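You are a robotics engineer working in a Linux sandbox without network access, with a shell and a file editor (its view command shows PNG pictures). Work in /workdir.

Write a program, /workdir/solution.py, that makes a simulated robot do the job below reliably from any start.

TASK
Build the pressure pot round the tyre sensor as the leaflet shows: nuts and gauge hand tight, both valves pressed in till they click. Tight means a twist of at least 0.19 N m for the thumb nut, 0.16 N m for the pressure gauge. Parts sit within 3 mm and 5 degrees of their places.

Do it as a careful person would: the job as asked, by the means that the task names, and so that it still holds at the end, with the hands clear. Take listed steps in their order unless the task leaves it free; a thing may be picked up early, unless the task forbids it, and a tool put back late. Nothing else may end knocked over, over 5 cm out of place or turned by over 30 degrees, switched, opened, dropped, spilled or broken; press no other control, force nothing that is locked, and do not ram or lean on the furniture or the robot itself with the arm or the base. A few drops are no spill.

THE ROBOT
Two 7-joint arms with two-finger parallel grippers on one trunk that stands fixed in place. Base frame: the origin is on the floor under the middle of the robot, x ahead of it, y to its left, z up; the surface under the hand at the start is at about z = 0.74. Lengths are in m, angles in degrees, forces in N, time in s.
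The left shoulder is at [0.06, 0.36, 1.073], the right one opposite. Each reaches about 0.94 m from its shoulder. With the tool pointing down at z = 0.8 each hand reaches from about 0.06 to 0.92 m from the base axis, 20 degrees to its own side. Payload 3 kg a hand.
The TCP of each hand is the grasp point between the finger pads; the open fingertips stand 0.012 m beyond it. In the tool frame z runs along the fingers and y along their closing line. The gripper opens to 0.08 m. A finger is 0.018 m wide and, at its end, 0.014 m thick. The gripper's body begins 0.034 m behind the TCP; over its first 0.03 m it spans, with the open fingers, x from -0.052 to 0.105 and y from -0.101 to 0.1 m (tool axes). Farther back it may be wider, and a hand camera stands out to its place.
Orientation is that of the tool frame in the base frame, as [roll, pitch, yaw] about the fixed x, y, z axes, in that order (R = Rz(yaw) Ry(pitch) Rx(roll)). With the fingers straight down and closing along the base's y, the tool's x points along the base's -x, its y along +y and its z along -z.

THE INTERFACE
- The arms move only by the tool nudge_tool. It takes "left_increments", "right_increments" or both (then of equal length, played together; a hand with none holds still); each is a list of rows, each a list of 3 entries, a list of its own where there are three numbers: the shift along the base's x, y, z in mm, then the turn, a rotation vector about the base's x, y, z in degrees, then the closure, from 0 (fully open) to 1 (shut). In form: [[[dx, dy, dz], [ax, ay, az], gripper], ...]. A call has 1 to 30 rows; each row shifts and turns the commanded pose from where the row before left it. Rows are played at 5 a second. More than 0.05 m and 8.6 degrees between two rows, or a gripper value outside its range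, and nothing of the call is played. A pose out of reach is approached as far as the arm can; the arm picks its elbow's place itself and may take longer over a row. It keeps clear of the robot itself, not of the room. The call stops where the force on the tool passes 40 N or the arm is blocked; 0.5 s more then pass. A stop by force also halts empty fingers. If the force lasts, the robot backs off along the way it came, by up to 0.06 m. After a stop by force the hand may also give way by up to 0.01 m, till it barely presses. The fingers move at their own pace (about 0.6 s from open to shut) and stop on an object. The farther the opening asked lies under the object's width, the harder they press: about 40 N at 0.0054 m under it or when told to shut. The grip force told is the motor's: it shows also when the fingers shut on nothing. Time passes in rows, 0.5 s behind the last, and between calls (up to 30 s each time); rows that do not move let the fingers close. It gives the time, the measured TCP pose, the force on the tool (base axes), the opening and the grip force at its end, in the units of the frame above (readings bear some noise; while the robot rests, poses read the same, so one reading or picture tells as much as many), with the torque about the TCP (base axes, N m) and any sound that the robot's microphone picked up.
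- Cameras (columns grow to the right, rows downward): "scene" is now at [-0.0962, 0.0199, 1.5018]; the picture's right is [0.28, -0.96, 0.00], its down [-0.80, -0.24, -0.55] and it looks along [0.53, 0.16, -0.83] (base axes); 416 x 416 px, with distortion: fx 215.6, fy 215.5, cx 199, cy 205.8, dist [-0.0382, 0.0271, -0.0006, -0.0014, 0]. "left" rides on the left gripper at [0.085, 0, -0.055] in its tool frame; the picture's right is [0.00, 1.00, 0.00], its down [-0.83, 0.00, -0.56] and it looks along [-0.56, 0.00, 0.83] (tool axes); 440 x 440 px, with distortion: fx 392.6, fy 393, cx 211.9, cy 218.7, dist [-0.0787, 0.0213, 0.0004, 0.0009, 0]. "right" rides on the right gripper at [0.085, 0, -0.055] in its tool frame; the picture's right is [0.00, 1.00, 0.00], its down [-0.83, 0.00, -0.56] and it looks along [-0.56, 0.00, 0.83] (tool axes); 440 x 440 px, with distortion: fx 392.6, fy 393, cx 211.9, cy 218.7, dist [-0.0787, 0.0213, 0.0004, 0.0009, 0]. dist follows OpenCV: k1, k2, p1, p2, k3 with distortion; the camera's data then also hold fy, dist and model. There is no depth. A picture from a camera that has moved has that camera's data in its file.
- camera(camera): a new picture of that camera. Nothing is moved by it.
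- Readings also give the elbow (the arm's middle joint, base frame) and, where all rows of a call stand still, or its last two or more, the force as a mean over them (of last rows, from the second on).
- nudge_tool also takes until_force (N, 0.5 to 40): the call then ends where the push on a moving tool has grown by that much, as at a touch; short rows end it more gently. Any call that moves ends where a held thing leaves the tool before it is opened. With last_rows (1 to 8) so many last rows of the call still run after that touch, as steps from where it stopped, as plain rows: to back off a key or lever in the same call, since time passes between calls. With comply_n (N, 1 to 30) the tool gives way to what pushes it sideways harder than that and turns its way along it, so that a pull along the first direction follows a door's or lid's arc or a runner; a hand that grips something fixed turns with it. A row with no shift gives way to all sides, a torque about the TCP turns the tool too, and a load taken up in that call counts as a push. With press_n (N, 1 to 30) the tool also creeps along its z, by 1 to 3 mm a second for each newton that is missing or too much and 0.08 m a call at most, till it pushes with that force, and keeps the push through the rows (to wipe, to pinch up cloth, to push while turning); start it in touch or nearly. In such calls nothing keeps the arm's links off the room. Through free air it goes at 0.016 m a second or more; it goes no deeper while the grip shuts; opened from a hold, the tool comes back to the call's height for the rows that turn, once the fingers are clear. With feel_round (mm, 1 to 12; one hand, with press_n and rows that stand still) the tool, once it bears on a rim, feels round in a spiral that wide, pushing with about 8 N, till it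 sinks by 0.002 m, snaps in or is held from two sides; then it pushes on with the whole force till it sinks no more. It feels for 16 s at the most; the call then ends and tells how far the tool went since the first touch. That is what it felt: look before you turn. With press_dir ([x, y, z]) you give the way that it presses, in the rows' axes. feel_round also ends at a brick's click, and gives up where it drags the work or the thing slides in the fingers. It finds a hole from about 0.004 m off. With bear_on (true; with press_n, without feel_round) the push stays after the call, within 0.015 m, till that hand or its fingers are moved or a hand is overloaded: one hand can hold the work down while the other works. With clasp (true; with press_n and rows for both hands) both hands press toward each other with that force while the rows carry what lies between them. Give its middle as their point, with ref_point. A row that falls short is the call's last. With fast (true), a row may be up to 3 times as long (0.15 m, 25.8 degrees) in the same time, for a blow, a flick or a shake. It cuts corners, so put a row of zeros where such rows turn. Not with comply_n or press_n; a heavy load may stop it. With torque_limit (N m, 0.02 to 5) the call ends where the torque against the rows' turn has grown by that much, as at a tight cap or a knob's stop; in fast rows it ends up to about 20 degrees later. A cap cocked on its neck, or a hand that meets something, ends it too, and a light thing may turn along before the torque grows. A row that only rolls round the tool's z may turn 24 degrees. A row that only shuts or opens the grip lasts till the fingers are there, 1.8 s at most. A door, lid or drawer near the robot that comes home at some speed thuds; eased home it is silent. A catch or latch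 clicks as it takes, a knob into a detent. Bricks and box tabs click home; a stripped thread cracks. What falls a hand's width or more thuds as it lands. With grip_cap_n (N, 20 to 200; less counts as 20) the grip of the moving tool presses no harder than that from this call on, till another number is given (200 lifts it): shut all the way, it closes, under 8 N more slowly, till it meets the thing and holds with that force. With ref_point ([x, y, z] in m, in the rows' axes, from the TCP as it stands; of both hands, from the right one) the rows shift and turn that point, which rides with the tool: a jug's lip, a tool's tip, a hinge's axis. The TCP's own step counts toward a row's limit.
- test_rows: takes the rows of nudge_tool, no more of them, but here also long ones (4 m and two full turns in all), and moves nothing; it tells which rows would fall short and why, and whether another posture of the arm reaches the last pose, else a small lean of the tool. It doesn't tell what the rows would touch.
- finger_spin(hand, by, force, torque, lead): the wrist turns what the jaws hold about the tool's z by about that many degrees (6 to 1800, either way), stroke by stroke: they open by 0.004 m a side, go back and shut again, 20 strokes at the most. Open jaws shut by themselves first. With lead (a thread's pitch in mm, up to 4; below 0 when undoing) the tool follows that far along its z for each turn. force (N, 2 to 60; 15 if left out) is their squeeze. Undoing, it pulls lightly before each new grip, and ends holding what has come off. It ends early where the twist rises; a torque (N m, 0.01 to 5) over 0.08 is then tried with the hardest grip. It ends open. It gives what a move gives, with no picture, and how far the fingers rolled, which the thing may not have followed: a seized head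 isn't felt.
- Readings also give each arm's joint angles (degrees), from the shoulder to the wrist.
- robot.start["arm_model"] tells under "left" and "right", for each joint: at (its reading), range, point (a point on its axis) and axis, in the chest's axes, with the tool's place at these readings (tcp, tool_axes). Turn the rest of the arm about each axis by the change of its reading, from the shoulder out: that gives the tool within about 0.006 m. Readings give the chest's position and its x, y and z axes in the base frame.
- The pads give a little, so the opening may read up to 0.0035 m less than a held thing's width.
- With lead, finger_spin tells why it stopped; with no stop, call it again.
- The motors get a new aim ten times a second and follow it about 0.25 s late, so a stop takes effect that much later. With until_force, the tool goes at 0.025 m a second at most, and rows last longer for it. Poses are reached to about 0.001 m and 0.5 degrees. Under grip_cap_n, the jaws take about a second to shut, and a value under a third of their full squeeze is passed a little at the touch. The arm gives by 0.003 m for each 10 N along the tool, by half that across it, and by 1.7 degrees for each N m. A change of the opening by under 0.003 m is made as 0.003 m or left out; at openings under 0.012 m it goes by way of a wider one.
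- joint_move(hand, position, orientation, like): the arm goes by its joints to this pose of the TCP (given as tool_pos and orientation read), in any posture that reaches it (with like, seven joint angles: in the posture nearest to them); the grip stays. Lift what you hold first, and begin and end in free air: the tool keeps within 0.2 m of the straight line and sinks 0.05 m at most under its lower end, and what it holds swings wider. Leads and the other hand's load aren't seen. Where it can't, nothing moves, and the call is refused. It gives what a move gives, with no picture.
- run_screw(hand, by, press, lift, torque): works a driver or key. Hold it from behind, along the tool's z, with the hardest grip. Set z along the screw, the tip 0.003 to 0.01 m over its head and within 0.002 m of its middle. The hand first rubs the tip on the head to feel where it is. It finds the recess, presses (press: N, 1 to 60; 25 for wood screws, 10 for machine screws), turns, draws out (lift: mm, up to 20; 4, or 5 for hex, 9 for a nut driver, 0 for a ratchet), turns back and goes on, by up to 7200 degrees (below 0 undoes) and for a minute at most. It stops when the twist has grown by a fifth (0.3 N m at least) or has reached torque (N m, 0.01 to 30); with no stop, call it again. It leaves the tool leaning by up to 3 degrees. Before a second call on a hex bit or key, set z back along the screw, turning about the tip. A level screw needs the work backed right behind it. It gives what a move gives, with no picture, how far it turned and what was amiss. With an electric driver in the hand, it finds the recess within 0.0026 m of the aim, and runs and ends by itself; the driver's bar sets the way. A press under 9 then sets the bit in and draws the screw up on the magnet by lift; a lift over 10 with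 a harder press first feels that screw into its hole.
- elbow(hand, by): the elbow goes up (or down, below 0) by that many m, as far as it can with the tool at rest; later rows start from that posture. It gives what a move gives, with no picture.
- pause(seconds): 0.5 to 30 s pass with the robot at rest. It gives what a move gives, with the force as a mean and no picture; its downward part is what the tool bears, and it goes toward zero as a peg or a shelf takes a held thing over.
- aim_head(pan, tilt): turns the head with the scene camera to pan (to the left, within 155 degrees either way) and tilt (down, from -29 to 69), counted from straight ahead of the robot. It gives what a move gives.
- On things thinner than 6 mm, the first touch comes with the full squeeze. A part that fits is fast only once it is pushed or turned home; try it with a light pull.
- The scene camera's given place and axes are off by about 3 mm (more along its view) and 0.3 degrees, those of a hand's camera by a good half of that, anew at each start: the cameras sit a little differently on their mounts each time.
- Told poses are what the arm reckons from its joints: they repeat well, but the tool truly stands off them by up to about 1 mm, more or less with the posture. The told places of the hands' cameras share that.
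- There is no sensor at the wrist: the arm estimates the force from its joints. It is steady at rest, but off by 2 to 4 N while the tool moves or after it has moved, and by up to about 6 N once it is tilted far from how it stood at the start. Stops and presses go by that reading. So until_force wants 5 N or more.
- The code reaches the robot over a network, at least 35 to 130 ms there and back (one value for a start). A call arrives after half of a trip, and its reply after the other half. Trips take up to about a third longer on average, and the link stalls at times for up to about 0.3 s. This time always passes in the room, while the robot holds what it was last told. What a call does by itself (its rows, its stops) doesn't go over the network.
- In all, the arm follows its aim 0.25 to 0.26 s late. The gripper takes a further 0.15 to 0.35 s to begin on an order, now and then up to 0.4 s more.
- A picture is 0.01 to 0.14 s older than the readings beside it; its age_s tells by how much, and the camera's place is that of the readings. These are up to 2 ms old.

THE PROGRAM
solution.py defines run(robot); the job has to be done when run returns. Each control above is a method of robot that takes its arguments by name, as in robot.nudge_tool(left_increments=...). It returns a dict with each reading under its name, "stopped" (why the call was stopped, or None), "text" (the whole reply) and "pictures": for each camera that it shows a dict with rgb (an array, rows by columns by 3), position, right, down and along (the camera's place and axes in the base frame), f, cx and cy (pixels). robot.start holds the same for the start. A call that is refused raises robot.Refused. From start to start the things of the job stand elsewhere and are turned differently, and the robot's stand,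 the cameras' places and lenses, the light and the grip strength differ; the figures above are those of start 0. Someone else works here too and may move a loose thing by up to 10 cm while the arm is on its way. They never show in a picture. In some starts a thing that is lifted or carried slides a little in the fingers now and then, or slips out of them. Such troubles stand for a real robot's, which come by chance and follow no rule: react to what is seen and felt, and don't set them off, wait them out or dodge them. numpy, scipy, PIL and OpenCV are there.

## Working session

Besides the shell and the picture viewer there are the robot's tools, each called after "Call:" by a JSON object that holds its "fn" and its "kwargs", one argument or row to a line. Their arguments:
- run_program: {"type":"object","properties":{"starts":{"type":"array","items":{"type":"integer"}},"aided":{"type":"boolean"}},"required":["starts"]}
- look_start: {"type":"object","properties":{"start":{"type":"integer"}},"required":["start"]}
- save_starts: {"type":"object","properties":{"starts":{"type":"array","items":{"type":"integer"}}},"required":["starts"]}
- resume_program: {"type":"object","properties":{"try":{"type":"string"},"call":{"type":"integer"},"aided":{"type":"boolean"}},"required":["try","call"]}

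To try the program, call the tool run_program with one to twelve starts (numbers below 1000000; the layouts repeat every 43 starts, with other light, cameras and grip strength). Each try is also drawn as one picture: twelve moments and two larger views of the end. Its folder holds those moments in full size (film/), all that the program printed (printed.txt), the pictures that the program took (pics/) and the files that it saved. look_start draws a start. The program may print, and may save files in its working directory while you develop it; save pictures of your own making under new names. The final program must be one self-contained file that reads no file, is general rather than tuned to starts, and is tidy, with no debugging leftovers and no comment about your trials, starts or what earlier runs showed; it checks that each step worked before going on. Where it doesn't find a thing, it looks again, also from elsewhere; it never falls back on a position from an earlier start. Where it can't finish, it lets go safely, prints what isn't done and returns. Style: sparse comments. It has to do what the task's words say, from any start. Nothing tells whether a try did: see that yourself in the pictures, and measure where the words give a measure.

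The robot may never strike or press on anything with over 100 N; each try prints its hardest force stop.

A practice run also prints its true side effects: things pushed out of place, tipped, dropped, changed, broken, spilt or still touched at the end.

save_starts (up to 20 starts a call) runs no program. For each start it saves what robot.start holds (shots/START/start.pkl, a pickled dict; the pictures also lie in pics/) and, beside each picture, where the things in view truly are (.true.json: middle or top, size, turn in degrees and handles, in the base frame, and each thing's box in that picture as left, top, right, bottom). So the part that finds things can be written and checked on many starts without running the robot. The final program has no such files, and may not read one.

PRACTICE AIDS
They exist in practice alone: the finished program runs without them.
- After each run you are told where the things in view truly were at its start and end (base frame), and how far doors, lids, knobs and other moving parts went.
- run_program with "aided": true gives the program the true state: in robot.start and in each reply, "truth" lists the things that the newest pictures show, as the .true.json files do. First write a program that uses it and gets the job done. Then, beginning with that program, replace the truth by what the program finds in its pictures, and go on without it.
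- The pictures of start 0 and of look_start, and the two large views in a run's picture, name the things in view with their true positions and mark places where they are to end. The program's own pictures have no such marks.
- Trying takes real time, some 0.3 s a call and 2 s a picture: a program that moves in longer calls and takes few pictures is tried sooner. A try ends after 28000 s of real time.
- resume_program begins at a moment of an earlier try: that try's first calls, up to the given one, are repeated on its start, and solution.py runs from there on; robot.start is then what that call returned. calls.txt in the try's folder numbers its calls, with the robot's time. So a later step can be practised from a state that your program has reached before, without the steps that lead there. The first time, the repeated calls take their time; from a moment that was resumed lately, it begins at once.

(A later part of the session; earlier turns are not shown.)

```bash
cd /workdir; cat src/g_find.py src/h_handle.py
```

```text
# The parts in the order in which they are told apart, and how many there are.
COUNTS = {"base": 1, "seal": 2, "tube": 1, "lid": 1, "gauge": 1, "sensor": 1, "safety valve": 1, "filler valve": 1,
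          "washer": 3, "nut": 3}
LEAST_EDGES = dict.fromkeys(COUNTS, 0.42) | {"tube": 0.3}
NEAR_SWEEP = [(-90, -370), (70, -370), (70, -140), (-90, -140), (-90, 90), (70, 90), (70, 310), (-90, 310)]
FAR_SWEEP = [(-150, 440), (120, 460), (170, 200), (-170, 200), (-170, -30), (170, -30), (170, -260), (-170, -260),
             (-150, -480), (120, -480)]


class Gone(Trouble):
    """A thing is not where it was last seen."""


class Finder(Mover):
    """Keeps the picture of the world true."""

    def survey(self):
        world = self.world
        for arm in self.arms:
            self.park(arm)
        for pan, tilt in ((8, 50), (0, 58), (22, 45), (-10, 45)):
            self.link.call("aim_head", pan=pan, tilt=tilt)
            world.board, world.leaflet, score = find_furniture(View(self.link.call("camera", camera="scene")["pictures"]["scene"]))
            if score > 0.4:
                break
        else:
            raise Trouble("the parts board and the leaflet were not found")
        views = self.sweep(NEAR_SWEEP)
        for arm in self.arms:
            self.calibrate(arm, [view for view in views if view.arm is arm])
        board = refine_board(views, world.board)
        world.board, world.leaflet, world.brink = board, board @ inv(world.board) @ world.leaflet, find_brink(views, board)
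        if not self.take_stock(views):
            self.take_stock(views + self.sweep(FAR_SWEEP))

    def sweep(self, places):
        views = []
        for x, y in places:
            try:
                views.append(self.look(apply(self.world.board, [x, y, 0]), 330, self.arms[y > 0]))
            except Unreachable:
                continue
        return views

    def calibrate(self, arm, views):
        mount, share = max((find_mount(view) for view in views), key=lambda found: found[1], default=(None, 0))
        if share < 0.6:
            raise Trouble(f"the {arm.name} camera does not show its fingers")
        arm.mount, arm.tint = mount, np.median([board_tint(view, self.world.board) for view in views], 0)
        for view in views:
            view.camera = view.tool @ mount

    def take_stock(self, views):
        """Look for the parts that have not been found yet; tells whether none is missing."""
        world = self.world
        for kind, count in COUNTS.items():
            wanted = count - len(world.all(kind))
            if wanted:
                least = 0.62 if kind in ("washer", "gauge") else 0.4
                world.things += [Thing(kind, T) for score, T in search(kind, views, world, count=wanted) if score > least]
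        return len(world.things) == sum(COUNTS.values())

    def loose(self, kind):
        for _ in range(3):
            for thing in self.world.all(kind):
                if thing.seat is None:
                    return thing
            self.take_stock(self.sweep(NEAR_SWEEP + FAR_SWEEP))
        raise Trouble(f"no {kind} was found")

    def two_views(self, thing, arm=None):
        reach = 135 + 0.9 * RADII[thing.kind]
        first = self.look(thing.centre, reach, arm, skip=[thing])
        return [first, self.look(thing.centre, reach, first.arm, [first], [thing])]

    def measure(self, thing, arm=None):
        """Fix a thing's pose from close by, going after it if it has been moved."""
        for attempt in range(4):
            views = self.two_views(thing, arm)
            T, colour, edges = locate(thing.kind, views, thing.T, self.world, [thing], 25)
            if colour > 0.45 and edges > LEAST_EDGES[thing.kind]:
                thing.T, thing.views = T, views
                return
            self.find_again(thing, attempt)
            arm = None
        raise Trouble(f"the {thing.kind} could not be made out")

    def find_again(self, thing, effort=0):
        place = np.array([*thing.centre[:2], BOARD_Z])
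        for step in range(min(effort, 2), 3):
            views = self.sweep((NEAR_SWEEP, NEAR_SWEEP + FAR_SWEEP)[step - 1]) if step else [self.look(place, 350, skip=[thing])]
            found = search(thing.kind, views, self.world, [thing])
            if found and found[0][0] > (0.5 if step < 2 else 0.4):
                thing.T, thing.views = found[0][1], []
                return
        raise Trouble(f"the {thing.kind} is nowhere to be seen")

    def confirm(self, thing, view):
        """Check with a newer view that a measured thing has not stirred, and sharpen its pose."""
        free = unexplained(view, self.world.showing([thing]))
        score, there = Window(view, thing.kind, thing.centre, free, 6).best(thing.T)
        if score < 0.4 or gap(there[:3, 3], thing.T[:3, 3]) > 3.5:
            raise Gone(f"the {thing.kind} has been moved")
        tilt = min(TILTS.get(thing.kind, 0.3), 3)
        thing.views = thing.views + [view]
        thing.T, _ = refit(thing.kind, thing.T, thing.views, [1, 1, 1, tilt, tilt, 2], self.world.bodies([thing]), (2, 1.2, 0.8))
class Hold:
    """A way to grip a thing: the tool's pose in the thing's frame, and the jaws' width on it and before."""

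    def __init__(self, tool, width, play, cost=0.0):
        self.tool, self.width, self.gape, self.cost = tool, width, width + play, cost

    def fits(self, opening):
        return self.width - 4.5 < opening < self.width + 2


def leaning(point, depth, lean=0.0, roll=0.0):
    """The tool leaning about its closing line, with the point this deep between the pads."""
    return ahead(pose(point, turn(Z, roll) @ turn(Y, lean) @ DOWN), -depth)


def side_holds(height, width, leans, depths):
    return [Hold(leaning(height * Z, depth, lean), width, play, min(abs(lean), 90) / 45 + depth / 8 + (14 - play) / 6)
            for lean in leans for depth in depths for play in (14, 6)]


def end_holds(length):
    across = np.array([Y, Z, X]).T
    return [Hold(ahead(pose(length / 2 * Z, across @ turn(Z, roll)), -8), length, 10, 2.5) for roll in (0, 180)]


def wall_holds(radius, height, width):
    return [Hold(leaning([0, radius, height], TIP, roll=roll), width, 12) for roll in (0, 180)]


VALVE_LEANS = (0, 20, -20, 50, 57, 63, 69, 76, 90, -50)
ODD_LEANS = (-65, -90, 110, -110, 135, -135, 155, -155, 180)
HOLDS = {
    "safety valve": side_holds(30, 19.7, VALVE_LEANS, (4, 7.5)),
    "filler valve": side_holds(23.5, 17.6, VALVE_LEANS, (4, 7.5)),
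    "sensor": [Hold(leaning([x, 0, 7], TIP, lean, roll), 66.2, 13, abs(lean) / 20 + abs(x) / 5)
               for x in (0, 4, 6, 7.5) for lean in (0, 12, -12) for roll in (0, 180)],
    "seal": wall_holds(52.35, 1.5, 8.1),
    "tube": wall_holds(51.45, TUBE_HEIGHT - 13, 6.1),
    "lid": [Hold(leaning([0, 0, LID_PLATE + 4], TIP, roll=roll), 32, 16) for roll in range(0, 120, 15)],
    "washer": [Hold(leaning([0, 0, z], TIP), 17.6, 10, 1 + z) for z in (-0.7, 0.6)],
    "nut": [Hold(leaning([0, 0, 5], TIP), 25.2, play, (14 - play) / 6) for play in (14, 6)],
    "gauge": [Hold(leaning([0, 0, 23], TIP), 50.4, 16)],
}
# Holds that only serve to put a thing down again in a better way.
LOOSE_HOLDS = {
    "safety valve": side_holds(28, 19.7, ODD_LEANS, (4, 7.5)) + side_holds(17, 15.7, (-90, 90), (7.5,))
    + side_holds(0, 6.8, (-90, 90), (8.5,)) + end_holds(37.7),
    "filler valve": side_holds(21, 17.6, ODD_LEANS, (4, 7.5)) + side_holds(13, 17.6, (-90, 90), (7.5,))
    + side_holds(41, 7.2, (-90, 90), (7.5,)) + end_holds(47.7),
    "nut": side_holds(10, 25.2, [s * a for a in (12, 24, 36, 48, 62, 75, 90, 110, 130, 155, 180) for s in (1, -1)], (3, 6.5)),
    "gauge": side_holds(30, 50.4, (-90, -65, -50, -25, 25, 50, 65, 90), (2,)),
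    "sensor": [Hold(leaning([0, y, 5], TIP, roll=roll), 29.2, 10, 1) for y in (-20, 20) for roll in (90, 270)],
}
SPINS = {kind: [turn(Z, a) for a in range(0, 360, step)]
         for kind, step in (dict.fromkeys(SHAPES, 15) | {"sensor": 360, "lid": 120, "seal": 6, "tube": 6}).items()}


def levelled(thing):
    """A round thing's pose, spun about its axis so that its y lies level."""
    axis = thing.T[:3, 2]
    if len(SPINS[thing.kind]) < 4 or angle(axis, Z) < 3:
        return thing.T
    y = unit(np.cross(Z, axis + 1e-6 * X))
    return pose(thing.T[:3, 3], np.array([np.cross(y, axis), y, axis]).T)


def standing(kind, R, spot):
    """The pose of a thing that touches the surface at this spot in this attitude."""
    low = (np.vstack([apply(piece.at, piece.corners) for piece in SHAPES[kind]]) @ R.T)[:, 2].min()
    return pose(spot - (R @ MIDDLES[kind]) * [1, 1, 0] - low * Z, R)


class Plan:
    """Which hand takes a thing in which hold, turned how far about the thing's axis."""

    def __init__(self, cost=np.inf, arm=None, hold=None, spin=np.eye(3)):
        self.cost, self.arm, self.hold, self.spin = cost, arm, hold, spin


class Handler(Finder):
    """Picks things up and puts them down."""

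    def holder(self, thing):
        return next((arm for arm in self.arms if arm.held is thing), None)

    def rate_spins(self, arm, thing, T, hold, opening, rise=0.0):
        """For each turn of a thing about its axis, the cost of holding it at this pose."""
        poses = np.array([T @ pose(R=R) @ hold.tool for R in SPINS[thing.kind]])
        return self.rate(arm, poses, opening, [thing], rise) + (abs(poses[:, 2, 1]) * 12) ** 2 / 3

    def plan_take(self, arm, thing, T, hold):
        cost = self.rate_spins(arm, thing, T, hold, hold.gape)
        return Plan(cost.min() + hold.cost, arm, hold, SPINS[thing.kind][cost.argmin()])

    def plan(self, thing, T, goal):
        """The cheapest way to take a thing from one pose to another in one grip."""
        best = Plan()
        for hold in sorted(HOLDS[thing.kind], key=lambda hold: hold.cost):
            for arm in self.arms:
                bias = (1.0 if thing.views and thing.views[0].arm is not arm else 0) - arm.side * T[1, 3] / 400 + 1.5
                if bias + hold.cost < best.cost:
                    plan = self.plan_take(arm, thing, T, hold)
                    plan.cost += bias
                    if plan.cost < best.cost:
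                        plan.cost += self.rate_spins(arm, thing, goal, hold, hold.width + 6, 25).min()
                        best = min(best, plan, key=lambda plan: plan.cost)
        return best

    def free_spots(self, thing):
        """Roomy places on the board, and on the lid once it is on."""
        world = self.world
        grid = apply(world.board, np.mgrid[-125:126:25, -350:351:25, :1].reshape(3, -1).T)
        bodies = [(BOARD[1:], world.board), (LEAFLET, world.leaflet)] + [other.body for other in world.things if other is not thing]
        room = np.minimum(distance(grid + 6 * Z, bodies), distance(grid + 60 * Z, bodies)) - RADII[thing.kind]
        merit = np.minimum(room, 70) - 0.12 * np.linalg.norm(grid[:, :2] - [480, 0], axis=1)
        spots = []
        for k in np.argsort(-merit):
            if room[k] > 12 and len(spots) < 3 and all(gap(grid[k], spot) > 110 for spot in spots):
                spots.append(grid[k])
        lids = [lid for lid in world.all("lid") if lid.seat is not None and thing.kind == "nut"]
        return spots + [apply(lid.T, 38 * heading(a) + LID_PLATE * Z) for lid in lids for a in (60, 180, 300)]

    def plan_restage(self, thing, takes, goal=None):
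        """The cheapest of these grips for laying a thing down where it can be taken for its goal, and its pose at letting go."""
        kind = thing.kind
        lying = "valve" in kind
        tips = (0, 12, -12, 24, -24) if lying or kind == "nut" else (0,)
        options = [(yaw, side, tip) for yaw in range(0, 360, 30) for side in ((90, -90) if lying else (0,)) for tip in tips]
        best, final, onward = Plan(), None, {}
        for number, spot in enumerate(self.free_spots(thing)):
            poses = np.array([standing(kind, turn(Z, yaw) @ turn(Y, side + tip), spot) for yaw, side, tip in options])
            for take in sorted(takes, key=lambda take: take.cost)[:30]:
                if not take.cost + 1 < best.cost:
                    break
                total = take.cost + number / 3 + self.rate(take.arm, poses @ take.hold.tool, take.hold.width + 6, [thing], 25)
                total += np.array([abs(tip) * (0.6 if spot[2] > BOARD_Z + 5 else 0.15) for _, _, tip in options])
                for k in np.argsort(total)[:6]:
                    if not total[k] + 1 < best.cost:
                        break
                    yaw, side, _ = options[k]
                    key = number, (yaw + side) % 360 if lying or kind in ("sensor", "lid") else 0
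                    if key not in onward:
                        laid = standing(kind, turn(Z, yaw) @ turn(Y, side), spot)
                        onward[key] = 1 if goal is None else self.plan(thing, laid, goal).cost
                    if total[k] + onward[key] < best.cost:
                        best, final = Plan(total[k] + onward[key], take.arm, take.hold, take.spin), poses[k]
        return best, final

    def fetch(self, thing, goal):
        """Get the thing into a hand so that it can be put at its goal."""
        for _ in range(8):
            if self.holder(thing):
                return self.holder(thing)
            try:
                self.measure(thing, self.plan(thing, levelled(thing), goal).arm)
                thing.T = levelled(thing)
                plan = self.plan(thing, thing.T, goal)
                if plan.cost > 9:
                    holds = HOLDS[thing.kind] + LOOSE_HOLDS.get(thing.kind, [])
                    takes = [self.plan_take(arm, thing, thing.T, hold) for hold in holds for arm in self.arms]
                    detour, final = self.plan_restage(thing, takes, goal)
                    log("restage", r1(plan.cost), r1(detour.cost), six(thing.T))  #D
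                    if detour.cost < plan.cost:
                        self.take(thing, detour)
                        self.set_down(detour.arm, final)
                        continue
                if not plan.arm:
                    raise Unreachable(f"there is no way to grip the {thing.kind}")
                self.take(thing, plan)
                log("fetched", plan.arm.name, r1(plan.cost), "open", r1(plan.arm.opening), six(plan.hold.tool))  #D
            except Gone as gone:
                print(gone)
                self.find_again(thing)
        raise Trouble(f"the {thing.kind} could not be picked up")

    def put_away(self, arm):
        _, final = self.plan_restage(arm.held, [Plan(0, arm, arm.grasp)])
        if final is None:
            raise Unreachable(f"there is no place to put the {arm.held.kind} down")
        self.set_down(arm, final)

    def set_down(self, arm, T):
        self.travel(arm, shifted(T @ inv(arm.hold), 20 * Z))
        self.study_grip(arm, arm.picture())
        goal = T @ inv(arm.hold)
        arm.line(shifted(goal, 6 * Z))
        arm.guarded(shifted(goal, -1.5 * Z), 5, 1.5)
        self.release(arm, arm.grasp.gape)

    def take(self, thing, plan):
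        arm, hold = plan.arm, plan.hold
        thing.T = thing.T @ pose(R=plan.spin)
        if arm.closure:
            arm.grip(80)
        self.travel(arm, ahead(thing.T @ hold.tool, -STANDOFF))
        self.confirm(thing, arm.picture())
        goal = thing.T @ hold.tool
        arm.grip(hold.gape)
        arm.line(ahead(goal, -STANDOFF + 8))
        if not arm.guarded(goal, 9):
            arm.trim(goal, 0.5, 2)
        elif np.linalg.norm(arm.tool[:3, 3] - goal[:3, 3]) < 2.5:
            arm.play([ahead(arm.aim, -1)])
        else:
            self.release(arm, hold.gape)
            raise Gone(f"the fingers met something on the way to the {thing.kind}")
        miss = (inv(arm.tool) @ goal)[:3, 3]
        arm.grip(0)
        if not hold.fits(arm.opening):
            self.release(arm, hold.gape)
            raise Gone(f"the fingers did not close on the {thing.kind}")
        self.world.things.remove(thing)
        arm.held, arm.hold, arm.grasp = thing, pose(miss * [1, 0, 1]) @ inv(hold.tool), hold
        arm.line(shifted(arm.aim, 30 * Z), 8)

    def release(self, arm, opening):
        """Let go and draw the hand back along its fingers."""
        thing, arm.held = arm.held, None
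        if thing:
            thing.T, thing.views = arm.tool @ arm.hold, []
            self.world.things.append(thing)
        if arm.tool[2, 3] > arm.aim[2, 3] + 0.8:
            arm.play([pose(arm.tool[:3, 3], arm.aim[:3, :3])])
        arm.grip(opening)
        arm.line(ahead(arm.aim, -14), 7)
        arm.line(ahead(arm.aim, 14 - STANDOFF))
        arm.grip(80)

    def study_grip(self, arm, view):
        """Measure how the thing really lies between the pads."""
        local, kind = view.from_tool(), arm.held.kind
        pinch = pose((0, 0, 6))
        shape = placed(SHAPES[kind], inv(pinch) @ arm.hold)
        spread = [1, 0.3, 1, 6 if kind == "washer" else 0.7, 3, 0.7]
        T, share = fit([local], shape, pinch, spread, (6, 4, 2, 1.2, 0.8), spacing=2.5)
        arm.hold = T @ inv(pinch) @ arm.hold
        return share
```

```bash
cd /workdir; cat dev/x_dev.py dev/x_end.py dev/x_strip.py dev/build.py
```

```text
import pickle,time,os,json
CLOCK=[None]
def log(*a): print('%4d'%(CLOCK[0].state.get('time_s',0) if CLOCK[0] else 0),*a,flush=True)
KNOWN=('time_s','left_','right_','left j','right j','chest','head pan')
def news(r): return ' | '.join(l for l in r['text'].split('\n') if not l.startswith(KNOWN))
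def keep(job,name):
    name='k%02d_%s'%(getattr(job,'step',0),name)
    while os.path.exists(name+'.pkl'): name+='+'
    w=job.world; out={'arm_model':job.model,'world':(w.board,w.leaflet,w.brink),'things':[{k:v for k,v in vars(t).items() if k not in('shape','views')} for t in w.things],
      'step':getattr(job,'step',0),'time':job.link.state['time_s'],'calls':job.link.robot.n,
      'arms':[(a.mount,a.tint,a.aim,a.closure,a.held and a.held.kind,a.hold,a.grasp and vars(a.grasp)) for a in job.arms]}
    pickle.dump(out,open(name+'.pkl','wb'))
def restore(robot,cls,f):
    d=pickle.load(open(f,'rb')); robot.start.setdefault('arm_model',d['arm_model']); robot.n=d.get('calls',0)
    if 'time_s' not in robot.start: robot.start=dict(robot.pause(seconds=.5),arm_model=d['arm_model'])
    job=cls(robot); job.model=d['arm_model']; w=job.world; w.board,w.leaflet,w.brink=d['world']; job.step=d.get('step',0); CLOCK[0]=job.link
    for v in d['things']: t=Thing(v['kind'],v['T']); v.pop('shape',0); vars(t).update(v); w.things.append(t)
    for a,(m,tint,aim,c,held,hold,g) in zip(job.arms,d['arms']):
        a.mount,a.tint,a.aim,a.closure,a.hold=m,tint,aim,c,hold; a.aim=aim if np.linalg.norm(aim[:3,3]-a.tool[:3,3])<2 else (print('REPLAY OFF',a.name,six(inv(aim)@a.tool)),a.tool)[1]; a.held=held and Thing(held,np.eye(4))
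        if g: a.grasp=Hold(None,0,0); vars(a.grasp).update(g)
    return job
def fresh(robot,cls):
    j=cls(robot); j.model=robot.start['arm_model']; CLOCK[0]=j.link; return j
r1=lambda x,n=1:np.round(x,n).tolist()
def six(T): return r1(np.r_[T[:3,3],rotvec(T[:3,:3])])
def snap(name,view,bodies,half=None):
    im=cv2.resize(np.clip(view.rgb[...,::-1]*120/np.median(view.rgb),0,255).astype(np.uint8),None,fx=2,fy=2,interpolation=cv2.INTER_CUBIC)
    view=copy.copy(view); view.covers=view.covers[:1]
    for k,(shape,T) in enumerate(bodies):
        for u in Trace(view,shape,T,3,[b for j,b in enumerate(bodies) if j!=k],4).uv: cv2.circle(im,tuple(np.round((u*2+.5)*8).astype(int)),6,(0,255,0),-1,cv2.LINE_AA,3)
    cv2.imwrite(name+'.jpg',im,[cv2.IMWRITE_JPEG_QUALITY,88])
class Tape:
    def __init__(s,robot): s.r=robot; s.start=robot.start; s.Refused=robot.Refused; s.tape=[]; s.n=0
    def __getattr__(s,name):
        def f(**k):
            s.n+=1
            try: r=getattr(s.r,name)(**k)
            except s.Refused as e: s.tape.append((name,k,str(e))); raise
            s.tape.append((name,k,r)); return r
        return f
def taped(fn):
    def run(robot):
        t=Tape(robot)
        if getattr(robot,'offline',0)==1: return fn(t)
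        try: fn(t)
        except Exception as e:
            import traceback; print('CRASH',repr(e),' < '.join('%s:%d'%(f.name,f.lineno) for f in traceback.extract_tb(e.__traceback__)[::-1][:6]))
        finally:
            pickle.dump((t.start,t.tape[:400]),open('tape.pkl','wb'))
            for k in range(400,len(t.tape),400): pickle.dump(t.tape[k:k+400],open('tape%d.pkl'%(k//400),'wb'))
    return run
def where(e):
    import traceback; return ' < '.join(f.name for f in traceback.extract_tb(e.__traceback__)[::-1][:5])
def begin(j): j.model=j.link.state['arm_model']; CLOCK[0]=j.link
def epilogue(j): pass
run=taped(run)
def epilogue(j):
    for thing in (j.world.all('gauge')[0],j.world.all('nut')[0]):
        plan=min((j.plan_take(arm,thing,thing.T,HOLDS[thing.kind][0]) for arm in j.arms),key=lambda p:p.cost); arm,tool=plan.arm,pose(R=plan.spin)@plan.hold.tool
        j.travel(arm,ahead(thing.T@tool,-22)); j.sight_base([arm.picture()]); arm.grip(plan.hold.gape); arm.guarded(thing.T@tool,9); arm.trim(thing.T@tool,.5,2)
        for t in (.2,.3,.38,.46,.55,.7):
            r=j.link.call('finger_spin',hand=arm.name,by=120,lead=1.0,torque=t); log('try',thing.kind,t,news(r))
            if r.get('heard') or not r['stopped']: break
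        arm.aim=arm.tool; j.release(arm,80); j.check_base()
import sys,glob
final='--final' in sys.argv; args=[a for a in sys.argv[1:] if a!='--final']
skip=[a[1:] for a in args if a.startswith('-')]
parts=[open(f).read().strip('\n') for f in sorted(glob.glob('/workdir/src/*.py')) if not any(f.split('/')[-1].startswith(k) for k in skip)]
parts+=[open('/workdir/dev/'+a).read().strip('\n') for a in args if not a.startswith('-')]
text='\n\n\n'.join(parts)+'\n'
if final: text=''.join(l for l in text.splitlines(True) if not l.rstrip().endswith('#D'))
compile(text,'solution.py','exec')
open('/workdir/solution.py','w').write(text)
```

Call:
{"fn": "run_program", "kwargs": {
  "starts": [44,45,48,51]
}}

```text
start 44: the program ran to its end; ended at 664 s after 403 calls; force stops 0; side effects: none; picture: runs/032_start44/film.png
truly, at the start (base frame, m): pot base middle [0.637, 0.066, 0.804], turned -91.0 degrees; sealed tyre sensor middle [0.563, 0.219, 0.764], turned 65.0 degrees; rubber seal middle [0.735, 0.395, 0.761], turned -91.0 degrees; pot tube middle [0.718, 0.233, 0.778], turned 6.0 degrees; rubber seal middle [0.585, 0.396, 0.761], turned -91.0 degrees; pot lid middle [0.733, -0.125, 0.773], turned -91.0 degrees; thick washer middle [0.61, -0.084, 0.76], turned -91.0 degrees; thick washer middle [0.61, -0.139, 0.76], turned -91.0 degrees; thick washer middle [0.609, -0.194, 0.76], turned -91.0 degrees; thumb nut middle [0.498, -0.249, 0.758], turned 89.0 degrees; thumb nut middle [0.517, -0.007, 0.758], turned 40.0 degrees; thumb nut middle [0.652, -0.307, 0.758], turned 127.0 degrees; pressure gauge middle [0.739, -0.265, 0.776], turned -91.0 degrees; filler valve middle [0.497, -0.315, 0.76], turned 36.0 degrees; safety valve middle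 [0.569, -0.209, 0.76], turned 27.0 degrees; beige parts board middle [0.647, 0.066, 0.753], turned -91.0 degrees
truly, at the end (base frame, m): pot base middle [0.637, 0.066, 0.804], turned -91.0 degrees; rubber seal middle [0.647, 0.066, 0.829], turned -43.0 degrees; pot tube middle [0.647, 0.067, 0.799], turned -7.0 degrees; rubber seal middle [0.647, 0.066, 0.769], turned -127.0 degrees; pot lid middle [0.654, 0.066, 0.846], turned -90.0 degrees; thick washer middle [0.774, 0.108, 0.752], turned -167.0 degrees; thick washer middle [0.61, -0.139, 0.76], turned -91.0 degrees; thick washer middle [0.609, -0.194, 0.76], turned -91.0 degrees; thumb nut middle [0.498, -0.249, 0.758], turned 89.0 degrees; thumb nut middle [0.517, -0.007, 0.758], turned 40.0 degrees; thumb nut middle [0.652, -0.307, 0.758], turned 127.0 degrees; pressure gauge middle [0.739, -0.265, 0.776], turned -91.0 degrees; filler valve middle [0.569, 0.122, 0.793], turned -161.0 degrees; safety valve middle [0.568, 0.012, 0.788], turned -109.0 degrees
.2, -0.2, 0.3] [-1.0, 1.8, 0.6]
 444 base 0.72 [-0.1, 0.2, 0.0, 0.1, -0.1, -0.1]
 444 inspect 0.74 [-0.2, 0.2, 0.3, 0.0, -0.0, -0.0]
 444 STEP 6 lid
 471 fetched right 1.2 open 31.6 [0.0, 0.0, 24.0, 46.6, -173.9, -0.0]
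 473 elbow 27.2 [5.0, 48.0, 18.0, 87.0, -18.0, 47.0, -120.0] [14.0, 47.0, 7.0, 88.0, -7.0, 46.0, -126.0] [-2.2, -0.4, -0.4, -0.2, -0.2, 0.2]
 476 grip 0.58 [0.1, 0.1, -0.7, 0.3, 0.4, -0.2] 31.6
 476 base 0.73 [-0.2, 0.1, -0.1, -0.0, -0.1, 0.3]
 477 grip 0.59 [0.0, 0.0, -0.0, 0.0, 0.0, 0.0] 31.6
 478 grip 0.6 [-0.0, -0.0, 0.0, -0.0, 0.0, -0.0] 31.6
 484 lower False [-0.2, 0.2, 20.2] [-0.9, -0.1, -1.4]
 486 lower False [0.0, 0.4, 1.3] [-0.5, -1.3, 2.9]
 496 base 0.62 [0.5, -0.6, 0.5, -0.1, -0.3, -0.1]
 496 inspect 0.68 [0.2, 0.2, 0.0, -0.1, -0.2, 0.1]
 496 STEP 7 washer
 515 fetched right 2.7 open 15.8 [0.0, 0.0, 11.3, 0.0, 180.0, 0.0]
 518 grip 0.58 [-2.1, -1.1, -1.6, -4.2, -0.7, -0.0] 15.8
 518 base 0.65 [0.3, -0.8, 0.4, -0.2, -0.1, -0.3]
 519 grip 0.61 [-0.1, -0.6, 0.0, -5.5, -1.8, 0.0] 15.8
 519 base 0.63 [0.0, -0.1, 0.2, -0.1, -0.1, 0.1]
 525 lower False [-0.2, 0.0, 14.1] [-0.4, -1.2, 3.5]
 526 lower True [0.1, -1.2, 14.2] [-0.4, 0.3, 0.6]
 536 base 0.65 [-0.2, 0.6, -0.5, 0.0, -0.1, 0.2]
 536 inspect 0.19 [-1.1, -3.6, 1.0, 0.1, -0.9, -0.0]
washer: the washer does not sit in its place
 589 TROUBLE check_seat < fit_on_rods < see_through
 596 base 0.61 [-0.2, 1.3, -0.5, 0.2, 0.2, -0.2]
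 601 restage inf inf [774.9, 108.6, 749.8, -0.8, 0.9, 0.1]
washer: there is no way to grip the washer
 601 TROUBLE fetch < bring < fit_on_rods < see_through
 607 base 0.67 [-0.1, -0.5, 0.4, 0.0, 0.0, -0.0]
 613 restage inf inf [774.5, 108.5, 749.8, -1.3, 1.0, 0.2]
washer: there is no way to grip the washer
 613 TROUBLE fetch < bring < fit_on_rods < see_through
 619 base 0.67 [0.1, 0.1, -0.0, 0.0, 0.0, -0.0]
 630 restage inf inf [775.0, 108.3, 749.7, -1.6, 1.2, 0.2]
washer: there is no way to grip the washer
 630 TROUBLE fetch < bring < fit_on_rods < see_through
 637 base 0.65 [0.3, -0.6, -0.1, -0.1, -0.0, -0.0]
 646 restage inf inf [775.0, 108.3, 750.1, 0.8, 0.2, -0.0]
washer: there is no way to grip the washer
 646 TROUBLE fetch < bring < fit_on_rods < see_through
 654 base 0.69 [-0.3, 0.6, 0.3, 0.1, 0.0, 0.1]
 659 restage inf inf [774.6, 108.6, 750.1, 1.1, 0.6, 0.0]
washer: there is no way to grip the washer
 659 TROUBLE fetch < bring < fit_on_rods < see_through
Stopped: the washer could not be fitted.
Not done: washer, washer, washer, nut, nut, nut, gauge.

start 45: the program did not end by itself; ended at 15824 s after 17383 calls; force stops 0; side effects: pot nut1 is still touched; picture: runs/032_start45/film.png
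truly, at the start (base frame, m): pot base middle [0.585, 0.177, 0.804], turned -88.0 degrees; sealed tyre sensor middle [0.455, 0.327, 0.764], turned 151.0 degrees; rubber seal middle [0.669, 0.509, 0.761], turned -88.0 degrees; pot tube middle [0.688, 0.359, 0.778], turned -180.0 degrees; rubber seal middle [0.519, 0.505, 0.761], turned -88.0 degrees; pot lid middle [0.688, -0.01, 0.773], turned -88.0 degrees; thick washer middle [0.564, 0.026, 0.76], turned -88.0 degrees; thick washer middle [0.565, -0.029, 0.76], turned -88.0 degrees; thick washer middle [0.567, -0.084, 0.76], turned -88.0 degrees; thumb nut middle [0.46, 0.153, 0.758], turned 88.0 degrees; thumb nut middle [0.73, 0.098, 0.758], turned 154.0 degrees; thumb nut middle [0.455, 0.015, 0.758], turned -59.0 degrees; pressure gauge middle [0.699, -0.15, 0.776], turned -88.0 degrees; filler valve middle [0.441, -0.077, 0.76], turned -113.0 degrees; safety valve middle [0.478, -0.173, 0.76], turned 77.0 degrees; beige parts board middle [0.594, 0.177, 0.753], turned -88.0 degrees
truly, at the end (base frame, m): pot base middle [0.586, 0.176, 0.804], turned -87.0 degrees; sealed tyre sensor middle [0.608, 0.177, 0.79], turned -87.0 degrees; rubber seal middle [0.596, 0.177, 0.829], turned -92.0 degrees; pot tube middle [0.596, 0.177, 0.799], turned -63.0 degrees; rubber seal middle [0.596, 0.177, 0.769], turned -124.0 degrees; pot lid middle [0.604, 0.177, 0.846], turned -88.0 degrees; thick washer middle [0.657, 0.18, 0.841], turned 64.0 degrees; thumb nut middle [0.459, 0.152, 0.758], turned 88.0 degrees; thumb nut middle [0.657, 0.179, 0.856], turned -108.0 degrees; thumb nut middle [0.455, 0.014, 0.758], turned -59.0 degrees; pressure gauge middle [0.699, -0.151, 0.776], turned -88.0 degrees; beige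 parts board middle [0.594, 0.176, 0.753], turned -88.0 degrees; pressure pot leaflet middle [0.893, 0.135, 0.873], turned -89.0 degrees
.3] 23.2
15782 roll [-0.1, -1.1, 4.8] [-1.2, -1.3, -0.3] 23.2
15782 roll [-0.1, -1.1, 4.8] [-1.2, -1.3, -0.4] 23.2
15783 roll [-0.1, -1.1, 4.8] [-1.3, -1.3, -0.3] 23.2
15784 roll [-0.1, -1.1, 4.8] [-1.2, -1.3, -0.3] 23.2
15785 roll [-0.1, -1.1, 4.8] [-1.3, -1.3, -0.4] 23.2
15786 roll [-0.1, -1.1, 4.8] [-1.2, -1.4, -0.4] 23.2
15787 roll [-0.1, -1.1, 4.8] [-1.3, -1.3, -0.3] 23.2
15788 roll [-0.1, -1.1, 4.8] [-1.2, -1.3, -0.4] 23.2
15789 roll [-0.1, -1.1, 4.8] [-1.2, -1.2, -0.4] 23.2
15790 roll [-0.1, -1.1, 4.8] [-1.2, -1.3, -0.4] 23.2
15790 roll [-0.1, -1.1, 4.8] [-1.2, -1.3, -0.5] 23.2
15791 roll [-0.1, -1.1, 4.8] [-1.2, -1.3, -0.4] 23.2
15792 roll [-0.1, -1.1, 4.8] [-1.2, -1.3, -0.4] 23.2
15793 roll [-0.1, -1.1, 4.8] [-1.2, -1.2, -0.3] 23.2
15794 roll [-0.1, -1.1, 4.8] [-1.2, -1.2, -0.3] 23.2
15795 roll [-0.1, -1.1, 4.8] [-1.2, -1.3, -0.3] 23.2
15796 roll [-0.1, -1.1, 4.8] [-1.2, -1.3, -0.4] 23.2
15797 roll [-0.1, -1.1, 4.8] [-1.3, -1.3, -0.3] 23.2
15798 roll [-0.1, -1.1, 4.8] [-1.1, -1.3, -0.4] 23.2
15798 roll [-0.1, -1.1, 4.8] [-1.3, -1.3, -0.3] 23.2
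15799 roll [-0.1, -1.1, 4.8] [-1.2, -1.3, -0.3] 23.2
15800 roll [-0.1, -1.1, 4.8] [-1.3, -1.3, -0.4] 23.2
15801 roll [-0.1, -1.1, 4.8] [-1.2, -1.3, -0.4] 23.2
15802 roll [-0.1, -1.1, 4.8] [-1.4, -1.4, -0.4] 23.2
15803 roll [-0.1, -1.1, 4.8] [-1.2, -1.4, -0.4] 23.2
15804 roll [-0.1, -1.1, 4.8] [-1.2, -1.3, -0.4] 23.2
15805 roll [-0.1, -1.1, 4.8] [-1.3, -1.3, -0.4] 23.2
15806 roll [-0.1, -1.1, 4.8] [-1.2, -1.3, -0.3] 23.2
15806 roll [-0.1, -1.1, 4.8] [-1.3, -1.3, -0.2] 23.2
15807 roll [-0.1, -1.1, 4.8] [-1.3, -1.3, -0.4] 23.2
15808 roll [-0.1, -1.1, 4.8] [-1.3, -1.3, -0.3] 23.2
15809 roll [-0.1, -1.1, 4.8] [-1.3, -1.4, -0.3] 23.2
15810 roll [-0.1, -1.1, 4.8] [-1.2, -1.4, -0.4] 23.2
15811 roll [-0.1, -1.1, 4.8] [-1.3, -1.4, -0.4] 23.2
15812 roll [-0.1, -1.1, 4.8] [-1.2, -1.3, -0.4] 23.2
15813 roll [-0.1, -1.1, 4.8] [-1.3, -1.3, -0.4] 23.2
15813 roll [-0.1, -1.1, 4.8] [-1.3, -1.3, -0.4] 23.2
15814 roll [-0.1, -1.1, 4.8] [-1.3, -1.4, -0.4] 23.2
15815 roll [-0.1, -1.1, 4.8] [-1.2, -1.3, -0.3] 23.2
15816 roll [-0.1, -1.1, 4.8] [-1.3, -1.3, -0.4] 23.2
15817 roll [-0.1, -1.1, 4.8] [-1.2, -1.4, -0.4] 23.2
15818 roll [-0.1, -1.1, 4.8] [-1.3, -1.3, -0.4] 23.2
15819 roll [-0.1, -1.1, 4.8] [-1.3, -1.4, -0.4] 23.2
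15820 roll [-0.1, -1.1, 4.8] [-1.3, -1.3, -0.4] 23.2
15821 roll [-0.1, -1.1, 4.8] [-1.3, -1.3, -0.4] 23.2
15821 roll [-0.1, -1.1, 4.8] [-1.3, -1.4, -0.4] 23.2
15822 roll [-0.1, -1.1, 4.8] [-1.3, -1.4, -0.4] 23.2

start 48: the program ran to its end; ended at 783 s after 473 calls; force stops 0; side effects: none; picture: runs/032_start48/film.png
truly, at the start (base frame, m): pot base middle [0.554, 0.024, 0.804], turned -90.0 degrees; sealed tyre sensor middle [0.502, 0.209, 0.764], turned -90.0 degrees; rubber seal middle [0.649, 0.354, 0.761], turned -90.0 degrees; pot tube middle [0.643, 0.185, 0.778], turned -73.0 degrees; rubber seal middle [0.499, 0.354, 0.761], turned -90.0 degrees; pot lid middle [0.65, -0.166, 0.773], turned -90.0 degrees; thumb nut middle [0.464, -0.086, 0.758], turned 40.0 degrees; thumb nut middle [0.415, 0.14, 0.758], turned -81.0 degrees; thumb nut middle [0.388, -0.194, 0.751], turned 80.0 degrees; pressure gauge middle [0.657, -0.306, 0.776], turned -90.0 degrees; filler valve middle [0.469, -0.336, 0.76], turned 102.0 degrees; safety valve middle [0.517, -0.368, 0.76], turned -46.0 degrees; beige parts board middle [0.563, 0.024, 0.753], turned -90.0 degrees; pressure pot leaflet middle [0.885, 0.066, 0.873], turned -95.0 degrees
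truly, at the end (base frame, m): pot base middle [0.553, 0.024, 0.804], turned -90.0 degrees; pot tube middle [0.564, 0.024, 0.799], turned -178.0 degrees; rubber seal middle [0.563, 0.024, 0.769], turned 91.0 degrees; pot lid middle [0.559, 0.017, 0.846], turned 150.0 degrees; thick washer middle [0.535, -0.199, 0.752], turned 146.0 degrees; thick washer middle [0.527, -0.236, 0.76], turned -90.0 degrees; thumb nut middle [0.464, -0.086, 0.758], turned 40.0 degrees; thumb nut middle [0.415, 0.14, 0.758], turned -81.0 degrees; thumb nut middle [0.388, -0.194, 0.751], turned 79.0 degrees; pressure gauge middle [0.657, -0.306, 0.776], turned -90.0 degrees; filler valve middle [0.485, 0.079, 0.793], turned -120.0 degrees
.1, -0.1]
 522 lower False [-0.2, -0.4, 4.1] [0.8, -0.6, 1.2]
 522 grip 0.81 [-0.1, -0.1, 0.2, -0.1, -0.2, -0.1] 5.9
 522 base 0.65 [-0.3, -0.0, 0.3, 0.1, -0.0, -0.0]
 527 lower False [-0.2, 0.7, -0.8] [0.0, 0.9, 4.3]
 536 base 0.64 [-0.1, -0.1, -1.7, -0.1, 0.1, 0.0]
 536 inspect 0.63 [-1.4, 2.1, -0.2, -0.4, -0.8, -0.0]
 536 STEP 6 lid
 561 fetched right 1.1 open 31.7 [0.0, 0.0, 24.0, 46.6, -173.9, -0.0]
 563 elbow 39.7 [-1.0, 35.0, 20.0, 112.0, -20.0, 36.0, -118.0] [12.0, 33.0, 6.0, 113.0, -6.0, 34.0, -127.0] [-0.8, -0.8, -0.5, -0.1, 0.2, -0.4]
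 567 grip 0.54 [0.0, 0.1, -0.2, 0.2, -0.3, 0.6] 31.7
 567 base 0.64 [-0.3, -0.1, 1.0, -0.0, -0.0, -0.2]
 569 grip 0.51 [0.0, -0.0, 0.0, -0.1, -0.1, -0.1] 31.7
 570 grip 0.51 [0.0, -0.0, -0.0, -0.0, 0.0, 0.0] 31.7
 575 lower False [-0.1, -0.1, 19.7] [1.9, 0.4, -2.5]
 577 lower False [0.4, -0.0, 0.4] [1.8, 0.5, -0.7]
 587 base 0.64 [-0.4, -0.7, 0.1, -0.2, 0.2, 0.2]
 587 inspect 0.71 [0.2, 0.2, -0.0, -0.1, 0.1, -0.2]
 587 STEP 7 washer
 662 elbow 31.1 [-1.0, -46.0, -13.0, 157.0, -10.0, 69.0, -6.0] [-7.0, -45.0, -7.0, 157.0, -6.0, 68.0, -10.0] [1.6, -0.9, 0.9, 0.1, -0.1, -0.1]
washer: the washer slipped out of the fingers
 696 TROUBLE play < follow < line < take < fetch
 709 base 0.52 [-0.8, 0.4, -0.4, 0.0, 0.1, -0.0]
 715 restage inf inf [534.0, -199.3, 749.9, 0.0, -0.3, 0.0]
washer: there is no way to grip the washer
 715 TROUBLE fetch < bring < fit_on_rods < see_through
 723 base 0.68 [0.2, -0.2, 0.7, 0.0, 0.1, -0.1]
 729 restage inf inf [533.9, -199.5, 750.2, -0.5, -0.3, -0.0]
washer: there is no way to grip the washer
 729 TROUBLE fetch < bring < fit_on_rods < see_through
 736 base 0.64 [-0.5, 0.5, -0.0, 0.0, -0.0, 0.0]
 744 restage inf inf [534.1, -199.3, 750.5, -0.5, -0.5, -0.0]
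washer: there is no way to grip the washer
 744 TROUBLE fetch < bring < fit_on_rods < see_through
 751 base 0.56 [0.2, -0.5, -0.1, -0.0, 0.1, -0.1]
 759 restage inf inf [534.1, -199.7, 750.0, -0.9, -0.7, -0.0]
washer: there is no way to grip the washer
 759 TROUBLE fetch < bring < fit_on_rods < see_through
 766 base 0.66 [0.2, 0.0, 0.2, 0.0, 0.0, 0.1]
 774 restage inf inf [534.1, -199.5, 749.6, -1.0, -1.0, 0.0]
washer: there is no way to grip the washer
 774 TROUBLE fetch < bring < fit_on_rods < see_through
Stopped: the washer could not be fitted.
 782 jump [-8.0, -59.0, -8.0, 164.0, -7.0, 75.0, -11.0] [-8.0, -59.0, -9.0, 164.0, -8.0, 75.0, -11.0] [-0.5, 0.2, 0.2, -0.1, -0.2, 0.1] 
Not done: washer, washer, washer, nut, nut, nut, gauge.

start 51: the program ran to its end; ended at 477 s after 289 calls; force stops 0; side effects: none; picture: runs/032_start51/film.png
truly, at the start (base frame, m): pot base middle [0.655, 0.068, 0.804], turned -91.0 degrees; sealed tyre sensor middle [0.564, 0.25, 0.764], turned -118.0 degrees; rubber seal middle [0.756, 0.396, 0.761], turned -91.0 degrees; pot tube middle [0.753, 0.224, 0.778], turned 10.0 degrees; rubber seal middle [0.606, 0.399, 0.761], turned -91.0 degrees; pot lid middle [0.749, -0.124, 0.773], turned -91.0 degrees; thick washer middle [0.627, -0.082, 0.76], turned -91.0 degrees; thick washer middle [0.626, -0.137, 0.76], turned -91.0 degrees; thick washer middle [0.625, -0.192, 0.76], turned -91.0 degrees; thumb nut middle [0.522, 0.1, 0.758], turned -4.0 degrees; thumb nut middle [0.68, -0.294, 0.758], turned 176.0 degrees; pressure gauge middle [0.753, -0.264, 0.776], turned -91.0 degrees; filler valve middle [0.572, -0.314, 0.76], turned 143.0 degrees; beige parts board middle [0.665, 0.068, 0.753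], turned -91.0 degrees
truly, at the end (base frame, m): pot base middle [0.655, 0.068, 0.804], turned -91.0 degrees; sealed tyre sensor middle [0.678, 0.067, 0.79], turned -91.0 degrees; rubber seal middle [0.665, 0.067, 0.769], turned 88.0 degrees; pot tube middle [0.666, 0.068, 0.799], turned 74.0 degrees; rubber seal middle [0.666, 0.069, 0.829], turned -158.0 degrees; pot lid middle [0.54, 0.238, 0.765], turned 150.0 degrees; thick washer middle [0.627, -0.082, 0.76], turned -91.0 degrees; thick washer middle [0.626, -0.137, 0.76], turned -91.0 degrees; thick washer middle [0.625, -0.192, 0.76], turned -91.0 degrees; thumb nut middle [0.497, -0.107, 0.758], turned -147.0 degrees; thumb nut middle [0.522, 0.1, 0.758], turned -4.0 degrees; thumb nut middle [0.68, -0.294, 0.758], turned 176.0 degrees; pressure gauge middle [0.753, -0.264, 0.776], turned -91.0 degrees; filler valve middle [0.588, 0.124, 0.793], turned -172.0 degrees; safety valve middle [0.586, 0.014, 0.788], turned -105.0 degrees
 0.0]
 319 lower False [-0.1, -0.1, 14.7] [-1.5, -1.2, 0.2]
 319 grip 0.49 [0.7, -0.3, 0.8, 0.3, -4.1, -0.1] 5.9
 319 base 0.53 [0.3, 1.0, 0.2, -0.0, 0.0, 0.4]
 324 lower True [0.5, 0.2, 9.7] [-1.6, -0.7, 0.7]
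 335 base 0.69 [-0.1, -0.6, 0.0, 0.0, -0.1, -0.4]
 335 inspect 0.69 [-0.2, 0.2, 0.4, 0.3, 0.3, -0.0]
 335 STEP 4 tube
 355 fetched left 2.0 open 5.6 [0.0, 51.4, 54.0, 0.0, 180.0, 0.0]
 358 grip 0.39 [0.1, 0.4, -0.6, -0.1, -0.3, 0.1] 5.6
 358 base 0.61 [-0.1, -0.1, 0.3, 0.0, 0.0, 0.0]
 359 grip 0.37 [0.0, -0.0, 0.0, 0.0, 0.0, 0.0] 5.6
 359 base 0.6 [-0.2, 0.3, 0.0, 0.0, 0.0, -0.0]
 367 lower False [0.3, 0.3, 10.6] [-0.6, -1.2, -1.6]
 367 grip 0.47 [-0.0, 0.1, -0.1, -0.0, 0.1, 0.0] 5.6
 367 base 0.56 [0.2, -0.5, 0.1, -0.0, 0.1, 0.1]
 373 lower False [0.5, -0.4, 0.3] [-2.9, -0.1, 3.3]
 383 base 0.67 [0.0, 0.2, -0.1, 0.0, -0.1, -0.1]
 383 inspect 0.44 [0.6, 0.8, 0.6, 0.1, 0.0, 0.0]
 383 STEP 5 seal
 403 fetched left 0.5 open 6.3 [0.0, 52.4, 13.5, 0.0, 180.0, 0.0]
 408 grip 0.7 [-1.0, 0.5, -0.5, -0.2, 0.6, -0.4] 6.3
 408 base 0.55 [0.3, 0.2, 0.1, 0.0, -0.0, 0.1]
 410 grip 0.7 [0.1, 0.0, -0.2, 0.0, 0.2, 0.1] 6.3
 410 base 0.55 [0.2, 0.2, 0.1, 0.0, -0.0, -0.0]
 415 lower False [-0.8, -0.1, 4.4] [0.5, -2.7, -0.7]
 415 grip 0.66 [-0.2, -0.1, 0.1, -0.7, 0.3, -0.1] 6.3
 415 base 0.55 [-0.2, -0.2, -0.0, 0.0, -0.0, 0.1]
 419 lower False [-0.4, 0.3, 0.4] [-0.8, -1.6, 3.9]
 428 base 0.61 [-0.1, 0.0, -0.3, -0.1, -0.0, -0.1]
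 428 inspect 0.62 [-2.2, -0.9, 0.2, 0.0, -0.3, 0.0]
 428 STEP 6 lid
 454 fetched right 1.2 open 31.5 [0.0, 0.0, 24.0, 46.6, -173.9, -0.0]
 458 short [5.3, -6.8, 2.9, -0.5, 0.0, -4.3] None
 459 short [5.7, -5.0, 2.2, -0.5, 0.0, -2.9] None
 460 short [5.9, -4.2, 1.5, -0.2, -0.0, -2.3] None
lid: the right hand did not get there: None
 460 TROUBLE follow < travel < bring < fit_on_rods < see_through
lid: the right hand cannot be lifted from there
 460 TROUBLE swing_over < travel < look < two_views < check_base
lid: the right hand cannot be lifted from there
 460 TROUBLE swing_over < travel < look < two_views < check_base
lid: the right hand cannot be lifted from there
 460 TROUBLE swing_over < travel < look < two_views < check_base
lid: the right hand cannot be lifted from there
 460 TROUBLE swing_over < travel < look < two_views < check_base
lid: the right hand cannot be lifted from there
 460 TROUBLE swing_over < travel < look < two_views < check_base
Stopped: the lid could not be fitted.
Not done: lid, washer, washer, washer, nut, nut, nut, gauge.
```

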